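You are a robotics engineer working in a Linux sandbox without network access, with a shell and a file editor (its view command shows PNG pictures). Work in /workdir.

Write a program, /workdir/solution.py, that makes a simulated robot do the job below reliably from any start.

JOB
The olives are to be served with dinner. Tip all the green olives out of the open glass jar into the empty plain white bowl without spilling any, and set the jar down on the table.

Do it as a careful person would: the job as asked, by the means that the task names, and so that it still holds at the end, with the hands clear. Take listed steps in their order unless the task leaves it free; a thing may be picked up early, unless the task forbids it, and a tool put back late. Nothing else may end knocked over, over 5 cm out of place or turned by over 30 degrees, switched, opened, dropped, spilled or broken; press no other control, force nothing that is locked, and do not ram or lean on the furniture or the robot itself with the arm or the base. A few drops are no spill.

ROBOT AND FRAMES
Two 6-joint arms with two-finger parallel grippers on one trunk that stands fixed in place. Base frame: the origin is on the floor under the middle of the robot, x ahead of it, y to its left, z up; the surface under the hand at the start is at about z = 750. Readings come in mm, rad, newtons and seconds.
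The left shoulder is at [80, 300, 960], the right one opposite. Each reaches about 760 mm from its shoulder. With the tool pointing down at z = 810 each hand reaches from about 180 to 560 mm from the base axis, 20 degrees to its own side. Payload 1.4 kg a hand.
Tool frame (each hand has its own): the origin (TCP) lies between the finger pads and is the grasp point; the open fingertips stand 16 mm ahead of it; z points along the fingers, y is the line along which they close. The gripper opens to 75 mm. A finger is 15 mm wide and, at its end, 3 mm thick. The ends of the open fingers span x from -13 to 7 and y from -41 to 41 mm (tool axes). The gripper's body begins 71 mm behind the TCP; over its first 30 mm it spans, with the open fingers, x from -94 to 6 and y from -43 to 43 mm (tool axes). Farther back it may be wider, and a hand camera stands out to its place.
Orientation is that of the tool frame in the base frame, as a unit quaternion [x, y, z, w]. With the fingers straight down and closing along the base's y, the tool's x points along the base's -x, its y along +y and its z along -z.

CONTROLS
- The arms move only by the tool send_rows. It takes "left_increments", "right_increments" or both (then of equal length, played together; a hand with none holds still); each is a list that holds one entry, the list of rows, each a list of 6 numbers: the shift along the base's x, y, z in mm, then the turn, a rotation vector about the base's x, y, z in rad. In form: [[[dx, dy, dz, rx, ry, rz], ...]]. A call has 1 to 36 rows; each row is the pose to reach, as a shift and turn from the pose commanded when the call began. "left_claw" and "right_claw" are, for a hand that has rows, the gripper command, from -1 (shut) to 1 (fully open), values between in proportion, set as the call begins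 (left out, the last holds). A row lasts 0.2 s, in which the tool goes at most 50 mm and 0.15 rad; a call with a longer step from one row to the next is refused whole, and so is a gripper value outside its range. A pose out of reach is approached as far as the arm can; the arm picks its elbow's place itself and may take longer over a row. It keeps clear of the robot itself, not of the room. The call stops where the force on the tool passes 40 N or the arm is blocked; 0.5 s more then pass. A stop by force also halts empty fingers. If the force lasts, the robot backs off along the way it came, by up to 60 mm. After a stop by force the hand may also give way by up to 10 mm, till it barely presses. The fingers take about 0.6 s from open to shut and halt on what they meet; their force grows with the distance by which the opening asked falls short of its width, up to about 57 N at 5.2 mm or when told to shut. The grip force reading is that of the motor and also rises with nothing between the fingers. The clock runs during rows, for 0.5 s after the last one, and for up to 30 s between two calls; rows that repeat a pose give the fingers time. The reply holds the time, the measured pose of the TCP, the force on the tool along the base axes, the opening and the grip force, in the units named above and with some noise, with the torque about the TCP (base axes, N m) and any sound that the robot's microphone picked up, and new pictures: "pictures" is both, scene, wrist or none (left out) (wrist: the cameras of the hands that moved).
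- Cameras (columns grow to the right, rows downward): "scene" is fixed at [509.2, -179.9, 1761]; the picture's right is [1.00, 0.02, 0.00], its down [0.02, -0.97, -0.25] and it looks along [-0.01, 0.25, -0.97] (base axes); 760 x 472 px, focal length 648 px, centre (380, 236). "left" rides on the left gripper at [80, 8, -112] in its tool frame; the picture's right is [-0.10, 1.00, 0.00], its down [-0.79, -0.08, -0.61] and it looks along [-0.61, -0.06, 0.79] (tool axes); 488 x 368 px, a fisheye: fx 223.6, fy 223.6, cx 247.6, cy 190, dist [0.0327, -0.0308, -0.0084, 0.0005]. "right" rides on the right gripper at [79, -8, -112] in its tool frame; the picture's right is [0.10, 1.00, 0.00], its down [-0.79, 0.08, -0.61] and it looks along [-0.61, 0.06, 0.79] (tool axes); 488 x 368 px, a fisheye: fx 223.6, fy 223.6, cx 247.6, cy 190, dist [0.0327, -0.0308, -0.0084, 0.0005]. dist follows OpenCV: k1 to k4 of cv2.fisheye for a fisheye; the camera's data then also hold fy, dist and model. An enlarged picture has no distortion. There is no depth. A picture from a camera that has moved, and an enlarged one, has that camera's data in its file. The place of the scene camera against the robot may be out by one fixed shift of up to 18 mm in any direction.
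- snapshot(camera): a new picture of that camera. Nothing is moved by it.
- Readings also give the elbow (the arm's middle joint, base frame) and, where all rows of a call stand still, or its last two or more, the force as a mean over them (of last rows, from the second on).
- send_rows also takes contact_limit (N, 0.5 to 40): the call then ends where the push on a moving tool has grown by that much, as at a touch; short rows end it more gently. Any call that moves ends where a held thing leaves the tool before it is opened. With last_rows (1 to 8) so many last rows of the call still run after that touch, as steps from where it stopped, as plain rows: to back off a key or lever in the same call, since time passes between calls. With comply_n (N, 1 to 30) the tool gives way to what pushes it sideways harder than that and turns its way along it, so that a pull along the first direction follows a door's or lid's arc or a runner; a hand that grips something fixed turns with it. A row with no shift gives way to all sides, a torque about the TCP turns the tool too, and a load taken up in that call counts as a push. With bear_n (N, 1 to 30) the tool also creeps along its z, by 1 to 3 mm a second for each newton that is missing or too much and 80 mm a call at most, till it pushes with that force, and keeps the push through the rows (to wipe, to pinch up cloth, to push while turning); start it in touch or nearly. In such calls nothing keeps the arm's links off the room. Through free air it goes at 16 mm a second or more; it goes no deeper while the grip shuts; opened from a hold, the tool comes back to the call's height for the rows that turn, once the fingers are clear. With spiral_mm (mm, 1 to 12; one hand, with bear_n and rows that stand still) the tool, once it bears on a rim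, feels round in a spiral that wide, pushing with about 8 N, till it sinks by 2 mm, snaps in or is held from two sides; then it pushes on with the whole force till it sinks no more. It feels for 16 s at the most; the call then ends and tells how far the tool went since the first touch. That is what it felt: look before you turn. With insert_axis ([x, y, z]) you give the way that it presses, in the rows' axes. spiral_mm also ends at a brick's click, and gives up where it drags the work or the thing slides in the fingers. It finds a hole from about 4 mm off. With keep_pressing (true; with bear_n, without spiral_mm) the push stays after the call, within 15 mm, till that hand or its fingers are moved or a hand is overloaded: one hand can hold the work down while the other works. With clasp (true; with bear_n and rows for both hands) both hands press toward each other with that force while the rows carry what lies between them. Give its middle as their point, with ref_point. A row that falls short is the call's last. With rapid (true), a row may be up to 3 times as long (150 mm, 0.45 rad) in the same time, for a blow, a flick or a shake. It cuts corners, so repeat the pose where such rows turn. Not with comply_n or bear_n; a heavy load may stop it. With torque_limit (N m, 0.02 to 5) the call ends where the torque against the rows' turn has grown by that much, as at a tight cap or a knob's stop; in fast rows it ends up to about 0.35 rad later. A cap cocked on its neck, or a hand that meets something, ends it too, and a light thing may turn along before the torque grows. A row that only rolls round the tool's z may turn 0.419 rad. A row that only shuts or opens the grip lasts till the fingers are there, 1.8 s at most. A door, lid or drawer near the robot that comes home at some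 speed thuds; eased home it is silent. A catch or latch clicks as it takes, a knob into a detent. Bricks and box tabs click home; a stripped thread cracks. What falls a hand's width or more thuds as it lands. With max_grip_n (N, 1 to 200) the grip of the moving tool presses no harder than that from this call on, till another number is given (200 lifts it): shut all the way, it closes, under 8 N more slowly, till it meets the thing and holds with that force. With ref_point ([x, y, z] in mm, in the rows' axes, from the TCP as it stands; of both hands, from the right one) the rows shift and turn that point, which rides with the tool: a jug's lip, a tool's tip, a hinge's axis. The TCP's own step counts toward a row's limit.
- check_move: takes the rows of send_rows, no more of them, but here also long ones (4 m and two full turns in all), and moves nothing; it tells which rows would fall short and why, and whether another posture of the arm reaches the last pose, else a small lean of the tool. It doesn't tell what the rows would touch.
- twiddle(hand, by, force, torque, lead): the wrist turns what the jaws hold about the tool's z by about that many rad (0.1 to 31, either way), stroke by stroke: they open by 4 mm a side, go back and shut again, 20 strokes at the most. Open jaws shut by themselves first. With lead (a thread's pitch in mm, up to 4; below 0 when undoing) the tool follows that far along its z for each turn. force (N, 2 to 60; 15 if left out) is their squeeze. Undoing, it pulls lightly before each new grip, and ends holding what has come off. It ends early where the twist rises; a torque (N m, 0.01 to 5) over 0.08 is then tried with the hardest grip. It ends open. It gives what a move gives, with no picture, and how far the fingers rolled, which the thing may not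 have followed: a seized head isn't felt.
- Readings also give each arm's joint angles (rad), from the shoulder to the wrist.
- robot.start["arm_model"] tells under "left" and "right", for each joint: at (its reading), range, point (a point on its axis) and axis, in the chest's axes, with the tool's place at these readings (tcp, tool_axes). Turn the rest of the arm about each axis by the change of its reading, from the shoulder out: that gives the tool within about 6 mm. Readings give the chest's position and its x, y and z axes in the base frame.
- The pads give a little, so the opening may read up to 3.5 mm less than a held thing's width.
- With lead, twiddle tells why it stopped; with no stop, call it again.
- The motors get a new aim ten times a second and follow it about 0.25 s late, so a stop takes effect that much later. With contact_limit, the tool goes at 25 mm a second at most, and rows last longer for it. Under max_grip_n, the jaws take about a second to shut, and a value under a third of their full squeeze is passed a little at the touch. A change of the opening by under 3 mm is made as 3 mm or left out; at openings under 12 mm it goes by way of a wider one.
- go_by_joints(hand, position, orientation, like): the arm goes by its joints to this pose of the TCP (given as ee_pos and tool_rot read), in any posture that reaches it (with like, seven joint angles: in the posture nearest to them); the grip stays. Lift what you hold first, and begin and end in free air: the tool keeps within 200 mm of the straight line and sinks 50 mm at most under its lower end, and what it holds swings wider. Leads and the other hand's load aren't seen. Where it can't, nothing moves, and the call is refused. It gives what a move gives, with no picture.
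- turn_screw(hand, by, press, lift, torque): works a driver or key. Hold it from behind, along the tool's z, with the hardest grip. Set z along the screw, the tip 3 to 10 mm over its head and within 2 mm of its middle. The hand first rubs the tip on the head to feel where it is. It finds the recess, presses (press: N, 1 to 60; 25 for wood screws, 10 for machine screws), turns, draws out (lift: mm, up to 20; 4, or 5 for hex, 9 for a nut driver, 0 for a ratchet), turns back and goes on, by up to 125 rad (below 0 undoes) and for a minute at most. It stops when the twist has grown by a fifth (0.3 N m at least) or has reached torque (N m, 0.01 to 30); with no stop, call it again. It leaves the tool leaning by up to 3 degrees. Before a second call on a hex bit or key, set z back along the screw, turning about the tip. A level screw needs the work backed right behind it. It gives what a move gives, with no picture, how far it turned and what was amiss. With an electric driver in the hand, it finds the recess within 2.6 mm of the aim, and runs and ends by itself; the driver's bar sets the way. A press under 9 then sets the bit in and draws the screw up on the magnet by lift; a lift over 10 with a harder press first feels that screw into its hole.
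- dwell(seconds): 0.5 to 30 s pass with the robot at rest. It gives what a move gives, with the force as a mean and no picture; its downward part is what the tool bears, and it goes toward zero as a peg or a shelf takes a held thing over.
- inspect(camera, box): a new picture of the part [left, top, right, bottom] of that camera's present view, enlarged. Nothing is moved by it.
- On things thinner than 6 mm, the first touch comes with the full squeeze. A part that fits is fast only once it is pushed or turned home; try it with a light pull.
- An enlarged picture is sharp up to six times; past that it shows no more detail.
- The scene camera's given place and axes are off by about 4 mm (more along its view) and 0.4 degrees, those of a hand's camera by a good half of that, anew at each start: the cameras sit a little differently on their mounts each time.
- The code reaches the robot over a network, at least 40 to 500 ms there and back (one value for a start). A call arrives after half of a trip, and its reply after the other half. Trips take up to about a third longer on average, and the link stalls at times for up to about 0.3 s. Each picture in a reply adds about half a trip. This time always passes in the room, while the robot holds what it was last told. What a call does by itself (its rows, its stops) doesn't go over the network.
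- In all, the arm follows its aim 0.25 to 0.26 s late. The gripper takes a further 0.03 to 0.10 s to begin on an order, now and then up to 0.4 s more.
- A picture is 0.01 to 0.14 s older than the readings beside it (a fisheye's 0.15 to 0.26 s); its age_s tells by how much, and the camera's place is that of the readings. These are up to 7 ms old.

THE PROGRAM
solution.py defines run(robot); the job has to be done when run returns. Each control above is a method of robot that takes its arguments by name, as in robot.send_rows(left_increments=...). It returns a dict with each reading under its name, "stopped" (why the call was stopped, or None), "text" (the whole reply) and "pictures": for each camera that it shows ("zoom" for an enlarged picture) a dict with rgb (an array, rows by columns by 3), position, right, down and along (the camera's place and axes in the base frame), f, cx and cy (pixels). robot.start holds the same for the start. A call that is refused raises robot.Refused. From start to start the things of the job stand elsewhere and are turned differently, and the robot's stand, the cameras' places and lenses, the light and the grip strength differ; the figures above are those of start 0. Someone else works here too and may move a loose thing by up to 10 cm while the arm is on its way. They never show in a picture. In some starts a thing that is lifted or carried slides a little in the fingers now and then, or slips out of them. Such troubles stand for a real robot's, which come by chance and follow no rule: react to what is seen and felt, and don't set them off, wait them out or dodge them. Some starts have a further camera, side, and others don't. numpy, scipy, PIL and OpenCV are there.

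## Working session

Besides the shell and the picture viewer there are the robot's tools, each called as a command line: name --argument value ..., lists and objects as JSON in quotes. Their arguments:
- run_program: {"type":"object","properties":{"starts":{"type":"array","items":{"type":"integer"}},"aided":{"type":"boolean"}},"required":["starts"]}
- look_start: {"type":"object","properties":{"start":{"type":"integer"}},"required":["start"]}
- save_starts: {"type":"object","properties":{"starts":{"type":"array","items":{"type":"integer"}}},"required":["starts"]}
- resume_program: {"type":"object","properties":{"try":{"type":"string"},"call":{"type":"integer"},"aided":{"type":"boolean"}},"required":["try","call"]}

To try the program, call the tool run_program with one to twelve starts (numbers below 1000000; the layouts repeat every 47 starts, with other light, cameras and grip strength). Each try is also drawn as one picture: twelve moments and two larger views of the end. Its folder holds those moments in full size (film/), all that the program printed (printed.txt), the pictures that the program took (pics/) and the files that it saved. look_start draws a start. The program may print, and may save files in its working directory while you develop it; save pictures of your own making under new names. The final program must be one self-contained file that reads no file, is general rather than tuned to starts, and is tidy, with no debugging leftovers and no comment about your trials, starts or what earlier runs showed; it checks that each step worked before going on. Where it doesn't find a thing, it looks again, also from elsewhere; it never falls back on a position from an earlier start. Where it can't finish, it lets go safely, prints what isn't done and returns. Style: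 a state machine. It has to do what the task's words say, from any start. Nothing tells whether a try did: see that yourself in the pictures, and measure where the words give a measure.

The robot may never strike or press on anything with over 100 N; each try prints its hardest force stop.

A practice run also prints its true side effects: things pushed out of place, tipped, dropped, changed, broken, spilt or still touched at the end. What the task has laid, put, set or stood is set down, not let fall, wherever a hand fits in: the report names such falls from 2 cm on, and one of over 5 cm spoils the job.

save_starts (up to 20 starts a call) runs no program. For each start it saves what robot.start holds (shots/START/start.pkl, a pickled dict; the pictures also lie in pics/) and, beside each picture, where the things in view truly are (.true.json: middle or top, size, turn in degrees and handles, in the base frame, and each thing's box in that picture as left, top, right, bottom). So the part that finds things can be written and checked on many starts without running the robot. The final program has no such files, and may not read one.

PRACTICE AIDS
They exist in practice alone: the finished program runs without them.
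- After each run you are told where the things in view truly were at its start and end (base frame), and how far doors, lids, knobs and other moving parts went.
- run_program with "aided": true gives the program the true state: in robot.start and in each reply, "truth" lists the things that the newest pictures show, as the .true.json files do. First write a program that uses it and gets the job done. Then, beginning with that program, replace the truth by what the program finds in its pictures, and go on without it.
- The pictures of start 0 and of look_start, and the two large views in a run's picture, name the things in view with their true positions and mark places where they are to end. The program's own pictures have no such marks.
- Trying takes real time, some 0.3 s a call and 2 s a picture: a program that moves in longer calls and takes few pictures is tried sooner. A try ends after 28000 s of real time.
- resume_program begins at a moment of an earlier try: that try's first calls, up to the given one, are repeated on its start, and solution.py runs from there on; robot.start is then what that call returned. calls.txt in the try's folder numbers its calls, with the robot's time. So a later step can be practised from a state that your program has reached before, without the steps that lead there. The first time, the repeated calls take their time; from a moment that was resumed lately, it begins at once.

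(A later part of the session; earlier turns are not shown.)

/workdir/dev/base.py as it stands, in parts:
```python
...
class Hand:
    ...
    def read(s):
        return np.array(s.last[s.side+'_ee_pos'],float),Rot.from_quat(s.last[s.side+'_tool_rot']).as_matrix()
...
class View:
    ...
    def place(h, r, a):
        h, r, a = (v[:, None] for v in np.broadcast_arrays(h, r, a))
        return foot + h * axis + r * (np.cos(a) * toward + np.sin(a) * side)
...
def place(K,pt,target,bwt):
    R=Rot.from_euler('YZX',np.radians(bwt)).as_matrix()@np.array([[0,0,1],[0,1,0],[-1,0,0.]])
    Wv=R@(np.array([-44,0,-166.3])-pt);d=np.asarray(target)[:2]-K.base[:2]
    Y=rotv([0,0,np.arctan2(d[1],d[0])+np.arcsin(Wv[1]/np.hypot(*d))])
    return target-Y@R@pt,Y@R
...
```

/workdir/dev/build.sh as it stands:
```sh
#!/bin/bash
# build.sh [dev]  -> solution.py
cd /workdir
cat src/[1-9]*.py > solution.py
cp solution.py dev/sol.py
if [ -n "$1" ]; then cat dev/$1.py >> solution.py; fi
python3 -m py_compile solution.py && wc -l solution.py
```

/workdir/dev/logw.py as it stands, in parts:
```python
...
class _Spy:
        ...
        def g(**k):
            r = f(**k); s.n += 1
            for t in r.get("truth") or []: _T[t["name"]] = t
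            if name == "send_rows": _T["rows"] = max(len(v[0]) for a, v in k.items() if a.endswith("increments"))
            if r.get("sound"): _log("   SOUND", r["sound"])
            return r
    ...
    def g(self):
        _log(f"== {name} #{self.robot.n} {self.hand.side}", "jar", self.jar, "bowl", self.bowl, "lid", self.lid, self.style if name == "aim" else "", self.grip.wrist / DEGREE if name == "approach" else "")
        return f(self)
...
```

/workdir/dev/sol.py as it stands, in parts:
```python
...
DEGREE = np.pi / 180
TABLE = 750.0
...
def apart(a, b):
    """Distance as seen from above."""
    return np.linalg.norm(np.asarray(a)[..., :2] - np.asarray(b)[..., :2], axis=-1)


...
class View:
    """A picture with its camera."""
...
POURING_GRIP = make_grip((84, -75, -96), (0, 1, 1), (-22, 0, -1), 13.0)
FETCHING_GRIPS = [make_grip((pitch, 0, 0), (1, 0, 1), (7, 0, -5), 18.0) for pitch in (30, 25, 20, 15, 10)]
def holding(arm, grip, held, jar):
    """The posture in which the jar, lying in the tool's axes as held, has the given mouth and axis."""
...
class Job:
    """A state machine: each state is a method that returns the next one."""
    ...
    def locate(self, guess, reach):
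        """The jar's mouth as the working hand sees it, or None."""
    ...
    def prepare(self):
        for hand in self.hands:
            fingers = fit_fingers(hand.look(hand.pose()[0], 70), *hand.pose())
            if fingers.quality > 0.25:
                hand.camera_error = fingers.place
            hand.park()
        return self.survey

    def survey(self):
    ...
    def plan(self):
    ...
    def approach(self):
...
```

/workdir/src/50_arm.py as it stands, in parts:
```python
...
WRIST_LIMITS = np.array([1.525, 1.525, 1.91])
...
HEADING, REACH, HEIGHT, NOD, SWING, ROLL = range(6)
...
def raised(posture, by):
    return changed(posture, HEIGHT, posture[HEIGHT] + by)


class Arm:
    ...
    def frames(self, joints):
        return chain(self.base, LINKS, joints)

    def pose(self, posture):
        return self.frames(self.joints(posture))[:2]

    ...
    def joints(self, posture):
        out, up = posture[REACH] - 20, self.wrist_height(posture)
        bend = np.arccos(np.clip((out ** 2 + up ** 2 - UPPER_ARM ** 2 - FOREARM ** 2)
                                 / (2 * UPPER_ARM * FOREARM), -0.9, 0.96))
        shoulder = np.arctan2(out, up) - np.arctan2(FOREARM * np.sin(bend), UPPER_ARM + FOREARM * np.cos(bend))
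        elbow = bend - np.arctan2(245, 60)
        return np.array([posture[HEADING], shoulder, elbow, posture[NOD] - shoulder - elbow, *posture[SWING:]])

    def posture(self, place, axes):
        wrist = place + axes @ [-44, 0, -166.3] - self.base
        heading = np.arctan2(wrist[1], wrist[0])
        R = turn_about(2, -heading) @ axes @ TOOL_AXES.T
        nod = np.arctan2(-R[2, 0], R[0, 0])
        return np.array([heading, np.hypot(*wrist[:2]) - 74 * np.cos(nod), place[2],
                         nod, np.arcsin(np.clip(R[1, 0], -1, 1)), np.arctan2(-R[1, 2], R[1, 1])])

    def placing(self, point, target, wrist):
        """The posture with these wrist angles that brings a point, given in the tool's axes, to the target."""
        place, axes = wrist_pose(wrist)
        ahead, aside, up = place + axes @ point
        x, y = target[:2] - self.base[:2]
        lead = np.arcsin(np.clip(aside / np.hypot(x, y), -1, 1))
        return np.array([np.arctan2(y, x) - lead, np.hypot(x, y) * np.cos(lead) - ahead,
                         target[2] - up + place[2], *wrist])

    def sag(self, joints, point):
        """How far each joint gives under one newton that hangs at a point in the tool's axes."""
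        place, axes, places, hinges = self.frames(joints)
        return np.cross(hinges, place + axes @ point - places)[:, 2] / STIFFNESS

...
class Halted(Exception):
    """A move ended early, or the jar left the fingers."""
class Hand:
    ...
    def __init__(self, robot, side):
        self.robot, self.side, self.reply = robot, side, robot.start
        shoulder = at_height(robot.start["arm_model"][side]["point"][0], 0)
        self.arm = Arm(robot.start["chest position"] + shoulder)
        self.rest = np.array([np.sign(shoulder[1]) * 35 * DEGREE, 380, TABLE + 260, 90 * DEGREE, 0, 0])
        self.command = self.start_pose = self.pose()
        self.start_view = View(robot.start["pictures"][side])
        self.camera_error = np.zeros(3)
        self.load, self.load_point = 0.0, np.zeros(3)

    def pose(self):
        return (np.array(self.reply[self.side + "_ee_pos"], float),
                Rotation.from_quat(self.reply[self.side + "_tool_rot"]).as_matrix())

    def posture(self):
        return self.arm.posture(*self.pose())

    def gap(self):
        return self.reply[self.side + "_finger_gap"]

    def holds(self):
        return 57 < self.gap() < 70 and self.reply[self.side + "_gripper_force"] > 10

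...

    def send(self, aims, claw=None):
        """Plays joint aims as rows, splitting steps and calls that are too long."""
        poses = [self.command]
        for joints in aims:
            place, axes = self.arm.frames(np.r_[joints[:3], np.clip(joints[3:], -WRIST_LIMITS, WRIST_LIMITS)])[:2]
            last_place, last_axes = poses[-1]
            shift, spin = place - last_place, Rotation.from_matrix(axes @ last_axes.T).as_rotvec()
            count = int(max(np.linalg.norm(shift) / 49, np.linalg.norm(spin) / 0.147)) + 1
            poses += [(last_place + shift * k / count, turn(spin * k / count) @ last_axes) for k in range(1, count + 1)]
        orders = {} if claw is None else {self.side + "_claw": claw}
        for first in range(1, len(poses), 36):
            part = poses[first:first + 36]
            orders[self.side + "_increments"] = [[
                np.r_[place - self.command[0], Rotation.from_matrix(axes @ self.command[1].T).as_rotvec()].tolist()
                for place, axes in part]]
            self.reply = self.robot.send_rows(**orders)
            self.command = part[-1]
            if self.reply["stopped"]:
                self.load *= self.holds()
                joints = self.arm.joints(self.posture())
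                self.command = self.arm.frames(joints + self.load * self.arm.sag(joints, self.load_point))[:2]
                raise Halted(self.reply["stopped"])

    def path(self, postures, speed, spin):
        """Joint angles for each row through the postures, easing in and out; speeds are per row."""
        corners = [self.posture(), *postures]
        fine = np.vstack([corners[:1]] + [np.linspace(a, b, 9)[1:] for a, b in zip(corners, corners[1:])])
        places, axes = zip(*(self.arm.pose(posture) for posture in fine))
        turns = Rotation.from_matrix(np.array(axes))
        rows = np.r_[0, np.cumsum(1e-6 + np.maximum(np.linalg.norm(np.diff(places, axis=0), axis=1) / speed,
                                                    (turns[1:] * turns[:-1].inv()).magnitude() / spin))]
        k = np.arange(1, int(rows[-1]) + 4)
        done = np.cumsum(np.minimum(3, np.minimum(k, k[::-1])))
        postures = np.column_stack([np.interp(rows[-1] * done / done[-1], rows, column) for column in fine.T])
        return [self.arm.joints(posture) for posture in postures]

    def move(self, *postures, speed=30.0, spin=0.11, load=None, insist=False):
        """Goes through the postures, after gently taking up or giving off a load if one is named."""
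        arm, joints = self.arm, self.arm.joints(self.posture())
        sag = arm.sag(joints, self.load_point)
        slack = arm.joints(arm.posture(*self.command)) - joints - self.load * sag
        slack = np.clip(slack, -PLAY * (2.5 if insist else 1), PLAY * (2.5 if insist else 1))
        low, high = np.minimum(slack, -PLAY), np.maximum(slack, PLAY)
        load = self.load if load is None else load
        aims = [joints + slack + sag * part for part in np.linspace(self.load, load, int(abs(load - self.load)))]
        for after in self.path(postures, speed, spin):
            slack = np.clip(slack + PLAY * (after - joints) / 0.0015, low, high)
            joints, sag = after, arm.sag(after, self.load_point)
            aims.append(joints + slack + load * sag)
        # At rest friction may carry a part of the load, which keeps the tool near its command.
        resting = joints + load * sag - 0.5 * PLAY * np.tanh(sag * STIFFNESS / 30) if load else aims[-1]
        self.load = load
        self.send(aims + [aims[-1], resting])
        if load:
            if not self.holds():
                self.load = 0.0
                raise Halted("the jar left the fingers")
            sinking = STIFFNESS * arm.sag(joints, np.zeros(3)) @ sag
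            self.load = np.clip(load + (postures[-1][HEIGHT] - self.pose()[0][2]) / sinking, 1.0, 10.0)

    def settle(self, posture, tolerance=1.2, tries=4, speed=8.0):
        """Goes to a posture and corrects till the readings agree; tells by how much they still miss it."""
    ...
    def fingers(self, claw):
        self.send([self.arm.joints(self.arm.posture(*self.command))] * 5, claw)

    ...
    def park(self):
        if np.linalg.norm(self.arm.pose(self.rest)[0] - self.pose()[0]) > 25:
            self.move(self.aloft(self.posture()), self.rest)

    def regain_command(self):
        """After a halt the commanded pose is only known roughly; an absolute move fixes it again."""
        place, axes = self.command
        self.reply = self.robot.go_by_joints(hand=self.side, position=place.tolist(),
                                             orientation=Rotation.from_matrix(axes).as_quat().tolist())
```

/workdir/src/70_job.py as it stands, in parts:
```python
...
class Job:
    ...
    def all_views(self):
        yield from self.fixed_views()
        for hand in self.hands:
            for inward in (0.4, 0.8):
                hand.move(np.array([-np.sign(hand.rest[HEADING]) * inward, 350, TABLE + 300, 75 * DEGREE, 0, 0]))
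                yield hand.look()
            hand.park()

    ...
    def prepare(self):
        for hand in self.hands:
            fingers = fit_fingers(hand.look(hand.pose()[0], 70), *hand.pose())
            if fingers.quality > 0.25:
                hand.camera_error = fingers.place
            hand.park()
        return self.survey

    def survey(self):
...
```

```bash
cd /workdir && cut -c1-230 runs/025_start3/log.txt | sed 's/ B\[499.0, -116.0, 784.0\]//; s/\.0,/,/g; s/\.0\]/]/g; s/  */ /g'
```

```text
== prepare #0 left jar None bowl None lid None 
 #1 fit_fingers q 0.74 [ 0.8 1.7 -1.5] [0. 0.] 0.1s J[534, 143, 816] tilt 0 low 750.0
 #2 move t 3.8 n 15 [ 337.2 493.5 1008.1] err [ 1.9 0.8 -1.9] wr [89.7 -0.3 -0.1] sag 0.015 W 0.0 gap 75.1 J[534, 143, 816] tilt 0 low 750.0
 #3 fit_fingers q 0.71 [ 0.4 -2.9 -1. ] [0. 0.] 0.1s J[534, 143, 816] tilt 0 low 750.0
 #4 move t 7.7 n 15 [ 339. -494.6 1009.3] err [ 3.7 -1.9 -0.7] wr [89.4 -0. 0.3] sag 0.008 W 0.0 gap 75.1 J[534, 143, 816] tilt 0 low 750.0
== survey #4 left jar None bowl None lid None 
 #5 find_jar q 0.76 [544. 140. 750.] [0. 0.] 0.1s J[534, 143, 816] tilt 0 low 750.0
 #5 find_bowl q 0.80 [ 510. -118. 750.] [0. 0.] 0.1s J[534, 143, 816] tilt 0 low 750.0
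 #5 find_lid q 0.86 [558. 242. 750.] [0. 0.] 0.0s J[534, 143, 816] tilt 0 low 750.0
== plan #5 left jar [544. 140. 750.] bowl [ 510. -118. 750.] lid [558. 242. 750.] 
== approach #5 left jar [544. 140. 750.] bowl [ 510. -118. 750.] lid [558. 242. 750.] [ 84. -75. -96.]
 #6 move t 13.4 n 23 [527.8 212.3 952.6] err [-0.7 0.6 0.6] wr [ 83.9 -74.6 -96.2] sag 0.023 W 0.0 gap 75.1 J[534, 143, 816] tilt 0 low 750.0
 #7 find_jar q 0.56 [534. 142. 750.] [0. 0.] 0.0s J[534, 143, 816] tilt 0 low 750.0
 #7 fit_mouth q 0.84 [530.4 141.2 882.1] [-2.8 -0.5] off [-40.1 12.7 90.5] lean [0.7 0.5 2.6] from guess [-3.6 -0.8 -6.9] 0.5s J[534, 143, 816] tilt 0 low 750.0
 #8 find_bowl q 0.80 [ 510. -120. 750.] [0. 0.] 0.0s J[534, 143, 816] tilt 0 low 750.0
 #8 find_lid q 0.86 [558. 242. 750.] [0. 0.] 0.0s J[534, 143, 816] tilt 0 low 750.0
== grasp #8 left jar [530.4 141.2 750. ] bowl [ 510. -120. 750.] lid [558. 242. 750.] 
 #9 move t 16.8 n 9 [528.7 134. 922.3] err [-1.5 -0.5 0.3] wr [ 83.8 -74.7 -93.5] sag 0.010 W 0.0 gap 75.1 J[534, 143, 816] tilt 0 low 750.0
 #10 fit_mouth q 0.91 [529.2 140.3 886.6] [-4.3 -4.7] off [-26.6 1.1 7.7] lean [ 0.4 -4.3 1.6] from guess [-1.1 -0.9 4.5] 0.5s J[534, 143, 816] tilt 0 low 750.0
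 #11 move t 19.1 n 5 [528.3 132.7 914.2] err [-0.5 -0.3 -1.9] wr [ 84.6 -70.5 -91.4] sag 0.026 W 0.0 gap 75.1 J[534, 143, 816] tilt 0 low 750.0
 #12 move t 21.5 n 9 [528.6 132.6 893.9] err [-0.2 -0.4 -0.2] wr [ 84. -70.3 -91.9] sag 0.013 W 0.0 gap 75.1 J[534, 143, 816] tilt 0 low 750.0
 #13 fit_mouth q 0.83 [528.1 140.3 884.9] [-4.7 -0.9] off [-1.6 1. 0.1] lean [0.1 3.9 0.5] from guess [-1.1 -0. -1.7] 0.3s J[534, 143, 816] tilt 0 low 750.0
 #14 move t 23.5 n 5 [526. 134.1 889.2] err [-1.6 0.6 -3.6] wr [ 84.4 -74.2 -91.1] sag 0.008 W 0.0 gap 75.1 J[534, 143, 816] tilt 0 low 750.0
 #15 move t 25.1 n 5 [528. 133.3 893.7] err [ 0.4 -0.2 0.9] wr [ 84.1 -74.2 -91.5] sag 0.012 W 0.0 gap 75.1 J[534, 143, 816] tilt 0 low 750.0
 #16 fit_mouth q 0.81 [528.5 140.7 883.8] [-4.9 1.6] off [-2.2 0.2 -0.1] lean [0.1 2.5 0.3] from guess [ 0.3 0.5 -1.1] 0.3s J[534, 143, 816] tilt 0 low 750.0
 #17 move t 27.2 n 5 [528.5 134.5 891.2] err [ 0.6 0.2 -0.7] wr [ 83.4 -76.6 -91.4] sag 0.010 W 0.0 gap 75.1 J[534, 143, 816] tilt 0 low 750.0
 #18 fit_mouth q 0.83 [528.3 142.7 884.9] [-3.4 0.3] off [ 1.4 0.6 -2.2] lean [-0.5 -1.1 -1.7] from guess [-0.2 2. 1.1] 0.4s J[534, 143, 816] tilt 0 low 750.0
 #19 fingers -1 64.4 54.9 [528.6 134.5 891.6] J[534, 143, 817] tilt 0 low 750.0
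 #20 fit_mouth q 0.61 [529.1 141.3 882.2] [-1.7 2.4] off [-1.2 0.3 -0.1] lean [-1. 1. -3.7] from guess [ 0.8 -1.5 -2.7] 0.4s J[534, 143, 817] tilt 0 low 750.0
 #21 fingers 1 75.1 0.1 [528.6 135. 890.3] J[534, 143, 816] tilt 0 low 750.0
 #22 fit_mouth q 0.84 [528.6 142.8 884.9] [-3.3 0.3] off [ 2.4 0.4 -2. ] lean [-0.5 -1.4 -1.9] from guess [0.3 0. 0. ] 0.3s J[534, 143, 816] tilt 0 low 750.0
== grasp #22 left jar [530.4 141.2 750. ] bowl [ 510. -120. 750.] lid [558. 242. 750.] 
 #23 move t 34.1 n 6 [525. 136.1 921.3] err [-3.3 -0.1 -5.7] wr [ 86.6 -75.5 -91.4] sag 0.022 W 0.0 gap 75.1 J[534, 143, 816] tilt 0 low 750.0
 #24 move t 35.7 n 5 [530. 136. 930.2] err [ 1.7 -0.2 3.2] wr [ 82.5 -75.3 -93.7] sag 0.017 W 0.0 gap 75.1 J[534, 143, 816] tilt 0 low 750.0
 #25 fit_mouth q 0.92 [530.8 142.9 886.6] [-5.4 -2.9] off [-34.4 1.9 8.7] lean [ 0.4 -2.9 1.5] from guess [2.3 0.1 1.7] 0.5s J[534, 143, 816] tilt 0 low 750.0
 #26 move t 38.1 n 6 [529.5 136.1 919.9] err [-0.7 0.2 1.6] wr [ 84.3 -72.3 -90.7] sag 0.007 W 0.0 gap 75.1 J[534, 143, 816] tilt 0 low 750.0
 #27 move t 40.6 n 9 [529.6 134.9 896.6] err [-0.6 -1. 0.3] wr [ 83.3 -72.3 -91.1] sag 0.011 W 0.0 gap 75.1 J[534, 143, 816] tilt 0 low 750.0
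 #28 fit_mouth q 0.83 [528.8 141.1 884.1] [-5. 0.] off [-4.2 1.9 2.2] lean [-0.2 2.8 -0.6] from guess [-2.1 -1.8 -2.6] 0.3s J[534, 143, 816] tilt 0 low 750.0
 #29 move t 42.6 n 5 [530.5 135.6 895.6] err [2.3 1.1 1.5] wr [ 82.7 -74.9 -90.9] sag 0.018 W 0.0 gap 75.1 J[534, 143, 816] tilt 0 low 750.0
 #30 move t 44.2 n 5 [526.9 133.5 891.9] err [-1.3 -1. -2.2] wr [ 84.4 -75.5 -91.4] sag 0.015 W 0.0 gap 75.1 J[534, 143, 816] tilt 0 low 750.0
 #31 move t 45.9 n 5 [527.6 135.8 892.6] err [-0.6 1.3 -1.5] wr [ 85.3 -75.1 -90.3] sag 0.028 W 0.0 gap 75.1 J[534, 143, 816] tilt 0 low 750.0
 #32 fit_mouth q 0.83 [528.6 141.6 884. ] [-3.7 1.9] off [-0.4 -0.4 1. ] lean [-0.2 2. -0.7] from guess [-0.2 0.5 -0.1] 0.3s J[534, 143, 816] tilt 0 low 750.0
 #33 move t 47.9 n 5 [528.7 134.2 894.7] err [ 0.5 -1. 0.5] wr [ 83.2 -77. -92.8] sag 0.026 W 0.0 gap 75.1 J[534, 143, 816] tilt 0 low 750.0
 #34 fit_mouth q 0.84 [528.1 139.8 883.7] [-3.3 1.5] off [-2.5 1.2 1.3] lean [-0.2 -0.4 -0.8] from guess [-0.5 -1.8 -0.4] 0.3s J[534, 143, 816] tilt 0 low 750.0
 #35 fingers -1 64.4 55.6 [528.1 133.9 894.5] J[534, 143, 816] tilt 0 low 750.0
 #36 fit_mouth q 0.62 [528. 138.9 882.2] [-3. 2.3] off [-3.7 0.9 2.1] lean [-0.3 -0. -1.2] from guess [-0.1 -0.9 -1.5] 0.4s J[534, 143, 816] tilt 0 low 750.0
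 #37 fingers 1 75.1 0.0 [527.9 134. 894.1] J[534, 143, 816] tilt 0 low 750.0
 #38 fit_mouth q 0.83 [528. 140.4 884.9] [-3. 0.4] off [-0.9 0.4 0.1] lean [-0.3 -2. -0.9] from guess [-0.1 0.6 1.2] 0.3s J[534, 143, 816] tilt 0 low 750.0
== grasp #38 left jar [530.4 141.2 750. ] bowl [ 510. -120. 750.] lid [558. 242. 750.] 
 #39 move t 54.7 n 6 [528.4 134.4 927.9] err [ 0.6 0.6 -1. ] wr [ 85.1 -75.6 -93. ] sag 0.024 W 0.0 gap 75.1 J[534, 143, 816] tilt 0 low 750.0
 #40 fit_mouth q 0.90 [530. 141. 886.6] [-4.3 -3.6] off [-32.3 -0.4 8.3] lean [ 0.6 -4. 2.3] from guess [2. 0.6 1.7] 0.5s J[534, 143, 816] tilt 0 low 750.0
 #41 move t 56.9 n 5 [530.2 133.8 920.3] err [ 0.6 -0.1 0.2] wr [ 83.7 -71.9 -91.5] sag 0.027 W 0.0 gap 75.1 J[534, 143, 816] tilt 0 low 750.0
 #42 move t 59.3 n 9 [529.1 133.1 898.8] err [-0.5 -0.8 0.7] wr [ 83.5 -71.7 -92.4] sag 0.019 W 0.0 gap 75.1 J[534, 143, 816] tilt 0 low 750.0
 #43 fit_mouth q 0.82 [528.5 138.8 884.3] [-5.3 -2.1] off [-6.1 1.5 3.4] lean [0.3 1.3 1.1] from guess [-1.5 -2.1 -2.3] 0.3s J[534, 143, 816] tilt 0 low 750.0
 #44 move t 61.4 n 5 [529.3 132.1 897.8] err [1.4 0.2 1.8] wr [ 83. -72.7 -91.6] sag 0.019 W 0.0 gap 75.1 J[534, 143, 816] tilt 0 low 750.0
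 #45 move t 63.0 n 5 [526.9 131.5 893.8] err [-1. -0.4 -2.2] wr [ 85.7 -73.3 -89.5] sag 0.010 W 0.0 gap 75.1 J[534, 143, 816] tilt 0 low 750.0
 #46 move t 64.6 n 5 [528.1 132.1 893.2] err [ 0.2 0.2 -2.8] wr [ 84.4 -73. -90.1] sag 0.012 W 0.0 gap 75.1 J[534, 143, 816] tilt 0 low 750.0
 #47 fit_mouth q 0.82 [528.3 139.7 884.5] [-5.3 0.7] off [-1.1 0.5 -0.4] lean [-0. 2.8 -0.2] from guess [-0.2 0.9 0.3] 0.3s J[534, 143, 816] tilt 0 low 750.0
 #48 move t 66.6 n 5 [527.2 134.1 894.2] err [-0.5 0.9 -2.4] wr [ 84.7 -75.6 -90.7] sag 0.012 W 0.0 gap 75.1 J[534, 143, 816] tilt 0 low 750.0
 #49 move t 68.2 n 5 [528.4 131.7 894.3] err [ 0.7 -1.5 -2.3] wr [ 82.9 -75.9 -91.8] sag 0.014 W 0.0 gap 75.1 J[534, 143, 816] tilt 0 low 750.0
 #50 move t 69.8 n 5 [528.3 133.9 897.5] err [0.6 0.7 0.9] wr [ 84.6 -75.8 -90.3] sag 0.024 W 0.0 gap 75.1 J[534, 143, 816] tilt 0 low 750.0
 #51 fit_mouth q 0.84 [529.1 141.3 884. ] [-4.8 1.9] off [-5.5 0.3 0.5] lean [-0.1 1.2 -0.3] from guess [ 0.8 1.5 -0.6] 0.3s J[534, 143, 816] tilt 0 low 750.0
 #52 fingers -1 64.4 54.5 [528.4 134.1 897.9] J[534, 143, 817] tilt 0 low 750.0
 #53 fit_mouth q 0.60 [528.9 141.2 883.9] [-4.7 1.8] off [-5.8 0.6 0.9] lean [-0.1 1.3 -0.2] from guess [-0.2 -0.1 -0. ] 0.3s J[534, 143, 817] tilt 0 low 750.0
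== lift #53 left jar [530.4 141.2 750. ] bowl [ 510. -120. 750.] lid [558. 242. 750.] 
 #54 move t 76.2 n 15 [528.5 133.9 914.8] err [ 0.1 -0.2 -3.1] wr [ 84.4 -76.2 -90.8] sag 0.108 W 7.0 gap 64.4 J[534, 143, 832] tilt 0 low 765.0
 #55 fit_mouth q 0.60 [528.8 140.7 900.2] [-4.7 2.2] off [-6.3 0.8 1.3] lean [-0. 1.1 -0.1] from guess [-0.2 -0.2 -0.6] 0.4s J[534, 143, 832] tilt 0 low 765.0
== carry #55 left jar [530.4 141.2 750. ] bowl [ 510. -120. 750.] lid [558. 242. 750.] 
 #56 find_bowl q 0.79 [ 510. -120. 750.] [0. 0.] 0.0s J[534, 143, 832] tilt 0 low 765.0
 #56 find_lid q 0.50 [552. 248. 750.] [0. 0.] 0.0s J[534, 143, 832] tilt 0 low 765.0
 #57 move t 82.8 n 26 [ 470.5 -105.9 1015.7] err [-0.4 1.6 13. ] wr [ 39.3 -75.8 -99.6] sag 0.141 W 5.2 gap 64.4 J[523, -117, 946] tilt 36 low 858.0
 #58 move t 89.1 n 28 [ 479.2 -138.9 946.6] err [-0.7 -0.5 -4.1] wr [ 1.5 64.5 -105.3] sag 0.086 W 5.8 gap 64.4 J[507, -60, 916] tilt 74 low 843.0
== aim #58 left jar [530.4 141.2 750. ] bowl [ 510. -120. 750.] lid [558. 242. 750.] Style(swing=65, nods=(0, -11), penalty=0) 
 #59 fit_mouth q 0.64 [ 471.7 -125.8 943.3] [-15.6 -52.9] off [-4.7 -0.1 -1.7] lean [-0.6 6.5 -2.3] from guess [-2.9 -1.6 1.3] 0.3s J[507, -60, 916] tilt 74 low 843.0
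 #60 fit_bowl q 0.39 [ 494.7 -115.7 821.1] [0. 0.] 0.3s J[507, -60, 916] tilt 74 low 843.0
== pour #60 left jar [530.4 141.2 750. ] bowl [ 510. -120. 750.] lid [558. 242. 750.] 
 #61 move t 93.0 n 11 [ 508.8 -103.1 920.6] err [ 0.2 -1. -1.5] wr [ 1.2 64.5 -103.3] sag 0.094 W 6.0 gap 64.4 J[529, -25, 893] tilt 76 low 821.0
 #62 move t 98.4 n 24 [ 507.1 -109.8 894.9] err [0.2 0.3 1.4] wr [ -0.2 64.9 -85.2] sag 0.087 W 5.8 gap 64.0 J[529, -27, 890] tilt 91 low 829.0
 #63 fit_mouth q 0.61 [498.9 -96.9 896.1] [-12.3 -55.9] off [-4.7 -0.1 -1.6] lean [-0.3 7.3 -1.2] from guess [ 0.2 0. -0. ] 0.3s J[529, -27, 890] tilt 91 low 829.0
 #64 move t 103.8 n 22 [ 505. -116.3 876.9] err [ -0.3 1.2 -10.6] wr [ -0.1 64.9 -68.6] sag 0.145 W 7.4 gap 63.3 J[567, -67, 873] tilt 88 low 813.0
 #65 fit_mouth q 0.35 [ 489.8 -121.5 878. ] [-14.2 -52.7] off [ 11.6 -2.1 -11.5] lean [-0.5 8.1 -1.8] from guess [ -7.3 -17.3 -4.1] 0.3s J[567, -67, 873] tilt 88 low 813.0
 #66 move t 109.1 n 21 [ 511.3 -108.2 891.6] err [ 1. -0.2 3.6] wr [ -4.9 65. -51.4] sag 0.143 W 6.9 gap 63.3 J[574, -59, 898] tilt 94 low 840.0
 #67 fit_mouth q 0.28 [ 495.6 -113.6 891.3] [-14.1 -47.9] off [ 11.4 -1.8 -12. ] lean [-0.7 8.9 -2.5] from guess [-0.6 0.2 -0.2] 0.3s J[574, -59, 898] tilt 94 low 840.0
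 #68 move t 115.1 n 25 [ 508.1 -119. 886.9] err [ 0.7 -1. 2.3] wr [ -7.5 64.8 -30.1] sag 0.143 W 6.6 gap 62.9 J[572, -78, 906] tilt 100 low 851.0
 #69 fit_mouth q 0.15 [ 492.1 -124.2 886.2] [-15.9 -36. ] off [ 10.9 -2.4 -12.2] lean [-0.6 9.2 -2.1] from guess [-0.2 -0.2 0.8] 0.3s J[572, -78, 906] tilt 100 low 851.0
 #70 move t 121.8 n 28 [ 503. -117.1 888.2] err [0.7 0.3 2. ] wr [-10.2 65.1 1.5] sag 0.143 W 6.3 gap 62.9 J[568, -94, 919] tilt 107 low 845.0
 #71 fit_mouth q 0.09 [ 497.9 -114. 899.4] [-16.9 -12.2] off [-2.5 2.2 0.6] lean [-0.7 8. -2.6] from guess [10.7 7.3 14.2] 0.2s J[568, -94, 919] tilt 107 low 845.0
== shake_out #71 left jar [530.4 141.2 750. ] bowl [ 510. -120. 750.] lid [558. 242. 750.] 
 #72 move t 129.0 n 31 [ 502.9 -118.2 886.7] err [ 0.6 -0.8 0.5] wr [-9.9 64.4 1.7] sag 0.143 W 6.2 gap 62.9 J[569, -96, 917] tilt 107 low 844.0
== bring_back #72 left jar [530.4 141.2 750. ] bowl [ 510. -120. 750.] lid [558. 242. 750.] 
 #73 move t 134.6 n 25 [515.8 -86.3 904.4] err [ -0.4 -1.6 -12.5] wr [ 2.4 64.9 -101.6] sag 0.165 W 8.0 gap 62.9 J[577, -39, 879] tilt 78 low 809.0
 #74 move t 141.3 n 31 [ 464.7 -102.9 1042.8] err [-6.2 4.6 40.1] wr [ 29.9 -79.5 -99.7] sag 0.000 W 0.0 gap 0.0 J[550, -175, 838] tilt 2 low 770.0 B[517, -137, 798]
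== recover #74 left jar [530.4 141.2 750. ] bowl [ 510. -120. 750.] lid [558. 242. 750.] 
 #75 move t 143.3 n 7 [ 464.7 -103. 1010.6] err [-0. -0.1 0.6] wr [ 29.5 -79.5 -99.9] sag 0.014 W 0.0 gap 0.0 J[550, -175, 838] tilt 2 low 770.0 B[517, -137, 798]
 #76 fingers 1 74.4 0.1 [ 464.7 -103. 1009.3] J[550, -175, 838] tilt 2 low 770.0 B[517, -137, 798]
 #77 move t 151.7 n 29 [ 336.7 495. 1009.8] err [ 1.4 2.3 -0.2] wr [89.4 0. 0.1] sag 0.009 W 0.0 gap 74.4 J[550, -175, 838] tilt 2 low 770.0 B[517, -137, 798]
== verify #79 left jar [530.4 141.2 750. ] bowl [ 510. -120. 750.] lid [558. 242. 750.] 
 #80 find_heap q 0.03 [ 550. -144. 750.] [0. 0.] 0.0s J[550, -175, 838] tilt 2 low 770.0 B[517, -137, 798]
 #80 find_jar q 0.13 [486. 208. 750.] [0. 0.] 0.0s J[550, -175, 838] tilt 2 low 770.0 B[517, -137, 798]
 #81 find_heap q 0.50 [ 550. -140. 750.] [0. 0.] 0.0s J[550, -175, 838] tilt 2 low 770.0 B[517, -137, 798]
 #81 find_jar q 0.12 [504. 232. 750.] [0. 0.] 0.0s J[550, -175, 838] tilt 2 low 770.0 B[517, -137, 798]
 #82 move t 157.7 n 17 [ 402.4 154.4 1053.4] err [ 1.8 -1.6 3.4] wr [74.3 0.2 -0.4] sag 0.017 W 0.0 gap 74.4 J[550, -175, 838] tilt 2 low 770.0 B[517, -137, 798]
 #83 find_heap q 0.01 [ 542. -106. 750.] [0. 0.] 0.0s J[550, -175, 838] tilt 2 low 770.0 B[517, -137, 798]
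 #83 find_jar q 0.11 [500. 230. 750.] [0. 0.] 0.0s J[550, -175, 838] tilt 2 low 770.0 B[517, -137, 798]
 #84 move t 160.2 n 9 [ 317.4 33.2 1050.7] err [-0.3 -1.6 0.7] wr [74.6 -0.2 0. ] sag 0.011 W 0.0 gap 74.4 J[550, -175, 838] tilt 2 low 770.0 B[517, -137, 798]
 #85 find_heap q 0.01 [ 544. -104. 750.] [0. 0.] 0.0s J[550, -175, 838] tilt 2 low 770.0 B[517, -137, 798]
 #85 find_jar q 0.12 [494. 206. 750.] [0. 0.] 0.0s J[550, -175, 838] tilt 2 low 770.0 B[517, -137, 798]
 #86 move t 165.6 n 23 [ 337.9 497. 1006.7] err [ 2.6 4.3 -3.3] wr [89.4 0.4 0.5] sag 0.007 W 0.0 gap 74.4 J[550, -175, 838] tilt 2 low 770.0 B[517, -137, 798]
 #87 move t 169.6 n 17 [ 402.2 -156.4 1050.5] err [ 1.6 -0.4 0.5] wr [74.3 -0. -0.6] sag 0.017 W 0.0 gap 75.1 J[550, -175, 838] tilt 2 low 770.0 B[517, -137, 798]
 #88 find_heap q 0.25 [ 550. -146. 750.] [0. 0.] 0.0s J[550, -175, 838] tilt 2 low 770.0 B[517, -137, 798]
 #88 find_jar q 0.14 [494. 136. 750.] [0. 0.] 0.0s J[550, -175, 838] tilt 2 low 770.0 B[517, -137, 798]
 #89 move t 172.2 n 9 [ 317.9 -34.8 1050. ] err [ 0.2 -0. 0. ] wr [74.9 0.2 0.4] sag 0.016 W 0.0 gap 75.1 J[550, -175, 838] tilt 2 low 770.0 B[517, -137, 798]
 #90 find_heap q 0.04 [ 550. -146. 750.] [0. 0.] 0.0s J[550, -175, 838] tilt 2 low 770.0 B[517, -137, 798]
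 #90 find_jar q 0.16 [470. 162. 750.] [0. 0.] 0.0s J[550, -175, 838] tilt 2 low 770.0 B[517, -137, 798]
 #91 move t 177.3 n 22 [ 338. -496.5 1009.4] err [ 2.7 -3.8 -0.6] wr [89.1 -0.6 -0.4] sag 0.009 W 0.0 gap 75.1 J[550, -175, 838] tilt 2 low 770.0 B[517, -137, 798]
== finish #91 left jar [530.4 141.2 750. ] bowl [ 510. -120. 750.] lid [558. 242. 750.] 
```

View /workdir/runs/025_start3/film.png

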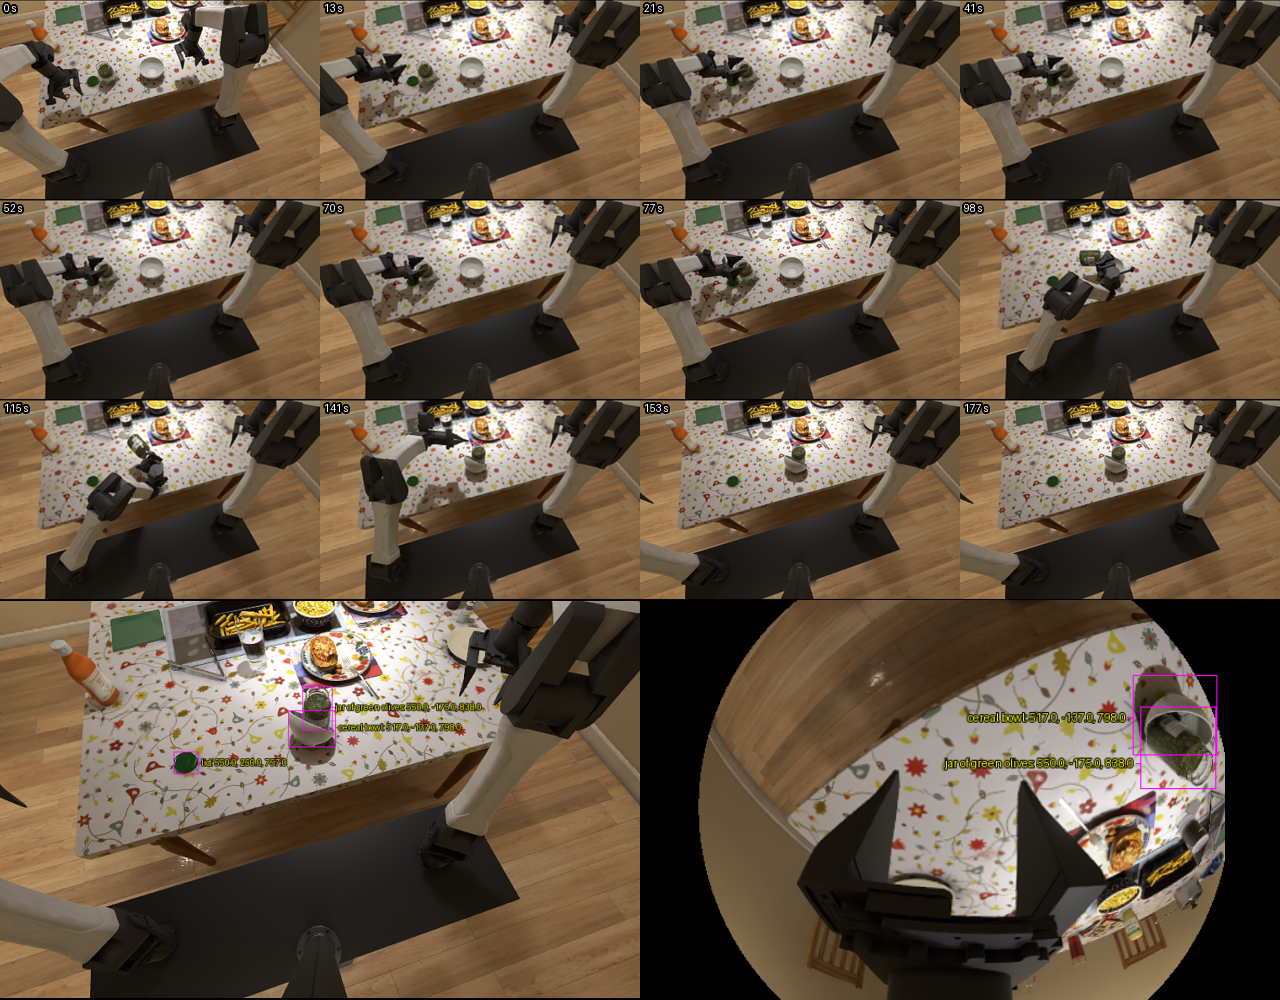

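```bash
cd /workdir && cat > dev/x1.py <<'E'


np.set_printoptions(suppress=True, precision=1, linewidth=200)
def J(r): return [t for t in r['truth'] if t['name'].startswith('jar')][0]
def run(robot):
    job=Job(robot);job.prepare();job.survey();job.plan();job.approach()
    hand=job.hand;g=POURING_GRIP
    hand.settle(raised(holding(hand.arm,g,g.jar,job.seen),30),tolerance=4,speed=20)
    hand.settle(holding(hand.arm,g,g.jar,job.seen))
    job.seen=job.locate(job.seen,8)
    off=job.seen.place-np.array(J(hand.reply)['centre'])
    def P(b,up):
        gg=g._replace(wrist=DEGREE*np.array([b,-75,b-180.]))
        c=np.array(J(hand.reply)['centre']);c[2]=816
        return raised(holding(hand.arm,gg,g.jar,job.seen._replace(place=c+off)),up)
    for rnd in range(3):
        for b in (76,94,110,124):
            out=[]
            for up in (7,2,-3,-7):
                hand.settle(P(b,up),tries=3)
                R=hand.pose()[1];head=np.arctan2(R[1,1],R[0,1])/DEGREE;y0=J(hand.reply)['yaw']
                hand.fingers(-1);p,R=hand.pose()
                out.append('| d %.1f yaw %.0f>%.0f gap %.1f'%(job.seen.place[2]-(p+R@[-22,0,-1])[2],y0-head,J(hand.reply)['yaw']-head,hand.gap()))
                if b==124 and up==-7: hand.move(P(74,up),spin=0.04)
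                hand.fingers(1)
            print(b,*out)
E
dev/build.sh x1
```

```text
1087 solution.py
```

run_program --starts '[3]' --aided true

```text
start 3: the program ran to its end; ended at 464 s after 234 calls; force stops 0; side effects: none; picture: runs/026_start3/film.png
truly, at the start (base frame, mm): jar of green olives middle [534.0, 143.0, 816.0], turned -122.0 degrees; cereal bowl middle [499.0, -116.0, 784.0], turned -101.0 degrees; lid middle [550.0, 250.0, 757.0], turned -90.0 degrees; dinner fork middle [705.0, -383.0, 772.0], turned 19.0 degrees; piece of stuffing middle [763.0, -320.0, 769.0], turned -51.0 degrees; piece of stuffing middle [784.0, -327.0, 768.0], turned -90.0 degrees
truly, at the end (base frame, mm): jar of green olives middle [665.0, 29.0, 816.0], turned -104.0 degrees; cereal bowl middle [499.0, -116.0, 784.0], turned -101.0 degrees; lid middle [550.0, 250.0, 757.0], turned -90.0 degrees; pint glass middle [907.0, -52.0, 829.0], turned -90.0 degrees; tongs middle [932.0, 173.0, 765.0], turned -90.0 degrees; piece of stuffing middle [763.0, -320.0, 769.0], turned -51.0 degrees; tongs arm middle [984.0, 97.0, 767.0], turned to -0.0 degrees (shut 0.0, open 44.0); piece of stuffing middle [784.0, -327.0, 768.0], turned -90.0 degrees; stuffed squash middle [853.0, -289.0, 783.0]; dinner fork middle [705.0, -383.0, 772.0], turned 19.0 degrees
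truly, parts that move: tongs arm turns from 0 (shut) to 44 (open) degrees: -0 at the start, -0 to -0 on the way, -0 at the end
76 | d 2.9 yaw 54>53 gap 62.2 | d 11.9 yaw 54>54 gap 64.4 | d 15.4 yaw 54>54 gap 64.4 | d 18.9 yaw 53>55 gap 65.1
94 | d -7.8 yaw -300>-298 gap 0.0 | d 10.1 yaw -297>-297 gap 64.4 | d 18.4 yaw -297>-297 gap 64.8 | d 19.2 yaw -297>-297 gap 64.8
110 | d -6.8 yaw -292>-292 gap 0.0 | d 11.7 yaw -292>-293 gap 64.4 | d 20.4 yaw -293>-294 gap 65.1 | d 18.7 yaw -294>-294 gap 64.8
124 | d 4.7 yaw -296>-268 gap 0.0 | d 11.2 yaw -279>-246 gap 0.0 | d 46.9 yaw -243>-244 gap 0.0 | d 36.8 yaw -250>-250 gap 0.0
76 | d 8.1 yaw -276>-276 gap 0.0 | d 5.6 yaw -276>-276 gap 0.0 | d 20.9 yaw -276>-276 gap 0.0 | d 24.6 yaw -276>-276 gap 0.0
94 | d 7.0 yaw -272>-272 gap 0.0 | d 22.1 yaw -272>-272 gap 0.0 | d 1.9 yaw -272>-272 gap 0.0 | d 27.7 yaw -272>-272 gap 0.0
110 | d 22.5 yaw -267>-267 gap 0.0 | d 25.5 yaw -268>-268 gap 0.0 | d 22.7 yaw -267>-267 gap 0.0 | d 33.7 yaw -267>-267 gap 0.0
124 | d 19.8 yaw -261>-261 gap 0.0 | d 24.4 yaw -261>-261 gap 0.0 | d 33.6 yaw -261>-261 gap 0.0 | d 26.8 yaw -261>-261 gap 0.0
76 | d -2.5 yaw -277>-277 gap 0.0 | d 7.6 yaw -277>-277 gap 0.0 | d 4.1 yaw -277>-277 gap 0.0 | d 33.7 yaw -277>-277 gap 0.0
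94 | d 5.2 yaw -272>-272 gap 0.0 | d 5.7 yaw -272>-272 gap 0.0 | d 12.6 yaw -272>-272 gap 0.0 | d 27.5 yaw -272>-272 gap 0.0
110 | d 20.3 yaw -267>-267 gap 0.0 | d 16.3 yaw -267>-267 gap 0.0 | d 13.8 yaw -267>-267 gap 0.0 | d 26.5 yaw -267>-267 gap 0.0
124 | d 21.6 yaw -261>-261 gap 0.0 | d 22.5 yaw -261>-261 gap 0.0 | d 31.9 yaw -261>-261 gap 0.0 | d 29.9 yaw -261>-261 gap 0.0
```

```bash
cd /workdir && python3 - <<'E'
s=open('src/50_arm.py').read()
a=s.index('    def posture(self, place, axes):');b=s.index('    def placing(')
s=s[:a]+'''    def posture(self, joints):
        place, _, places, _ = self.frames(joints)
        return np.array([joints[0], apart(places[3], self.base), place[2], np.sum(joints[1:4]), *joints[4:]])

'''+s[b:]
s=s.replace('''        self.rest = np.array([np.sign(shoulder[1]) * 35 * DEGREE, 380, TABLE + 260, 90 * DEGREE, 0, 0])
        self.command = self.start_pose = self.pose()
        self.start_view = View(robot.start["pictures"][side])
''','''        self.outward = np.sign(shoulder[1])
        self.rest = np.array([self.outward * 35 * DEGREE, 380, TABLE + 260, 90 * DEGREE, 0, 0])
        self.aim = self.joints()
        self.start_pose, self.start_view = self.pose(), View(robot.start["pictures"][side])
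''')
s=s.replace('''    def posture(self):
        return self.arm.posture(*self.pose())
''','''    def joints(self):
        q, sign = self.reply[self.side + "_joint angles"], self.outward
        return np.array([-sign * q[0], q[1], q[3] - np.pi / 2, q[4], sign * (q[5] - np.pi / 2), -sign * q[6]])

    def posture(self):
        return self.arm.posture(self.joints())
''')
a=s.index('    def send(');b=s.index('    def path(')
s=s[:a]+'''    def row(self, first, second):
        (place, axes), (to_place, to_axes) = self.arm.frames(first)[:2], self.arm.frames(second)[:2]
        return np.r_[to_place - place, Rotation.from_matrix(to_axes @ axes.T).as_rotvec()]

    def send(self, aims, claw=None):
        """Plays joint aims as rows, splitting steps and calls that are too long."""
        steps = [self.aim]
        for aim in aims:
            aim = np.r_[aim[:3], np.clip(aim[3:], -WRIST_LIMITS, WRIST_LIMITS)]
            row = self.row(steps[-1], aim)
            count = int(max(np.linalg.norm(row[:3]) / 48, np.linalg.norm(row[3:]) / 0.144)) + 1
            steps.extend(np.linspace(steps[-1], aim, count + 1)[1:])
        orders = {} if claw is None else {self.side + "_claw": claw}
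        for first in range(1, len(steps), 36):
            part = steps[first:first + 36]
            orders[self.side + "_increments"] = [[self.row(self.aim, aim).tolist() for aim in part]]
            self.reply = self.robot.send_rows(**orders)
            self.aim = part[-1]
            if self.reply["stopped"]:
                self.load *= self.holds()
                self.aim = self.joints() + self.load * self.arm.sag(self.joints(), self.load_point)
                raise Halted(self.reply["stopped"])

'''+s[b:]
s=s.replace('arm, joints = self.arm, self.arm.joints(self.posture())','arm, joints = self.arm, self.joints()')
s=s.replace('slack = arm.joints(arm.posture(*self.command)) - joints - self.load * sag','slack = self.aim - joints - self.load * sag')
s=s.replace('self.send([self.arm.joints(self.arm.posture(*self.command))] * 5, claw)','self.send([self.aim] * 5, claw)')
s=s.replace('''        """After a halt the commanded pose is only known roughly; an absolute move fixes it again."""
        place, axes = self.command
''','''        """At first and after a halt the commanded pose is only known roughly; an absolute move fixes it."""
        place, axes = self.arm.frames(self.aim)[:2]
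''')
open('src/50_arm.py','w').write(s)
s=open('src/70_job.py').read()
s=s.replace('''                hand.camera_error = fingers.place
            hand.park()
''','''                hand.camera_error = fingers.place
            hand.park()
            hand.regain_command()
''').replace('-np.sign(hand.rest[HEADING]) * inward','-hand.outward * inward')
open('src/70_job.py','w').write(s)
s=open('dev/logw.py').read()
s=s.replace('self.command[1].T','self.arm.frames(self.aim)[1].T')
open('dev/logw.py','w').write(s)
E
cat > dev/x2.py <<'E'


np.set_printoptions(suppress=True, precision=1, linewidth=200)
def run(robot):
    job=Job(robot);job.prepare()
    h=job.hands[0];g=POURING_GRIP
    for po in (h.arm.placing(g.jar.place,np.array([520,230,960.]),g.wrist),h.arm.placing(g.jar.place,np.array([700,260,960.]),FETCHING_GRIPS[0].wrist)):
        h.move(po);q=h.arm.joints(po)
        for pat in ([1,1,1,1,1,1],[1,-1,1,-1,1,-1]):
            for sg in (1,-1):
                d=sg*np.array(pat)
                h.send([q-0.05*d]*2+list(np.linspace(q-0.05*d,q,6))+[q]*2);a=1000*(q-h.joints())
                out=[]
                for k in (0.004,0.008,0.012):
                    h.send([q+k*d]*4);out.append(1000*(h.aim-h.joints()))
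                print(d,a.round(),*[o.round() for o in out])
        for dz in (5,-8,2,-2,10):
            out=[]
            for k in range(4):
                h.move(raised(po,dz),speed=5,insist=k>0);out.append(h.pose()[0]-h.arm.pose(raised(po,dz))[0])
            print(dz,*out)
E
dev/build.sh x2
```

```text
1084 solution.py
```

run_program --starts '[3]' --aided true

```text
start 3: the program ran to its end; ended at 144 s after 80 calls; force stops 0; side effects: none; picture: runs/027_start3/film.png
truly, at the start (base frame, mm): jar of green olives middle [534.0, 143.0, 816.0], turned -122.0 degrees; cereal bowl middle [499.0, -116.0, 784.0], turned -101.0 degrees; lid middle [550.0, 250.0, 757.0], turned -90.0 degrees; dinner fork middle [705.0, -383.0, 772.0], turned 19.0 degrees; piece of stuffing middle [763.0, -320.0, 769.0], turned -51.0 degrees; piece of stuffing middle [784.0, -327.0, 768.0], turned -90.0 degrees
truly, at the end (base frame, mm): jar of green olives middle [534.0, 143.0, 816.0], turned -122.0 degrees; cereal bowl middle [499.0, -116.0, 784.0], turned -101.0 degrees; lid middle [550.0, 250.0, 757.0], turned -90.0 degrees; burger sauce bottle flip lid middle [900.0, 480.0, 950.0], turned to -0.0 degrees (shut 0.0, open 150.0); tongs middle [932.0, 173.0, 765.0], turned -90.0 degrees; burger sauce bottle middle [900.0, 480.0, 848.0], turned -30.0 degrees; tongs arm middle [984.0, 97.0, 767.0], turned to -0.0 degrees (shut 0.0, open 44.0); pint glass middle [907.0, -52.0, 829.0], turned -90.0 degrees
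truly, parts that move: burger sauce bottle flip lid turns from 0 (shut) to 150 (open) degrees: -0 at the start, -0 to -0 on the way, -0 at the end; tongs arm turns from 0 (shut) to 44 (open) degrees: -0 at the start, -0 to -0 on the way, -0 at the end
[1 1 1 1 1 1] [ 4. 13. -2. 12.  9.  5.] [ 5. 11.  2. 14.  8.  9.] [ 7. 15. -3. 20.  8. 13.] [ 4. 14. -2. 21.  7. 12.]
[-1 -1 -1 -1 -1 -1] [ -4. -13.  -9.   2.  -9.   1.] [ -5. -16.  -1.  -8. -11.  -3.] [ -4. -18.  -3.  -5.  -8.  -5.] [ -4. -17.   2. -16.  -8.  -9.]
[ 1 -1  1 -1  1 -1] [  4. -13.   5.  -4.   5.  -2.] [  5. -19.   9. -15.   9. -10.] [  5. -20.  13. -17.  10. -14.] [  4. -19.  12.  -9.   7.  -4.]
[-1  1 -1  1 -1  1] [ -4.  11.   2. -11. -12.  -6.] [ -7.  11.  -2.  -7. -11.  -3.] [ -4.  12.  -6.   4. -11.   8.] [ -2.  14. -10.  10. -10.  13.]
5 [1.9 0.  1.8] [0.3 1.1 1.1] [-0.7 -1.2  0.5] [-1.   0.3 -0.2]
-8 [-0.  -0.9 -2. ] [-0.7  1.  -1.9] [ 0.7 -1.1 -0.2] [1.1 1.2 3.1]
2 [-1.  -1.2 -2.3] [-0.8  0.8 -0.7] [ 1.9 -1.2  4. ] [1.1 1.1 0.6]
-2 [-1.6 -1.9 -3.5] [0.5 1.1 0.1] [-3.  -1.4  2.5] [ 1.2  0.3 -1.2]
10 [-0.1 -0.9 -1. ] [-0.8  0.7  2.7] [ 0.9 -0.8  1.8] [ 0.1  0.8 -0.1]
[1 1 1 1 1 1] [ 3. 14.  5. 10.  5.  7.] [ 3. 13.  8.  7.  8.  9.] [ 4. 17. -6.  9.  5.  6.] [ 4. 12. -2.  6.  7.  9.]
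[-1 -1 -1 -1 -1 -1] [ -3. -15. -12.  -6.  -5.  -5.] [ -5. -18.  -6.  -7.  -6.  -7.] [ -5. -20.  -6.  -5.  -3.  -3.] [ -2. -19.  -5.  -6.  -5.  -5.]
[ 1 -1  1 -1  1 -1] [  3. -21.  11. -10.  11.  -7.] [  5. -19.   6.  -7.   6.  -2.] [  2. -20.   5.  -4.   3.  -3.] [  4. -20.   2.  -1.   5.   0.]
[-1  1 -1  1 -1  1] [-3. 13.  0.  3. -7.  9.] [-1. 13. -4.  7. -7.  7.] [-4. 14. -8. 11. -6.  6.] [ -4.  14. -10.  11.  -7.   7.]
5 [-1.6  1.4 -2.6] [ 0.8 -0.5  2. ] [ 1.1 -0.3 -0.1] [ 0.9 -1.   4.2]
-8 [-0.1  1.2 -1.3] [-0.9 -0.9  0. ] [2.4 1.  3.5] [-1.1 -1.7 -1.2]
2 [-0.1  1.  -1.7] [ 0.7 -0.1 -0.4] [-0.8  1.1 -0.7] [ 1.  -1.   2.9]
-2 [-0.1  2.4 -0.7] [-0.1 -2.1 -1.8] [0.9 2.1 0.2] [-2.3 -1.5 -5.2]
10 [-0.9  1.8 -4.2] [1.6 0.3 0.6] [-1.2  1.4  0.2] [ 1.1 -0.3  4.1]
```

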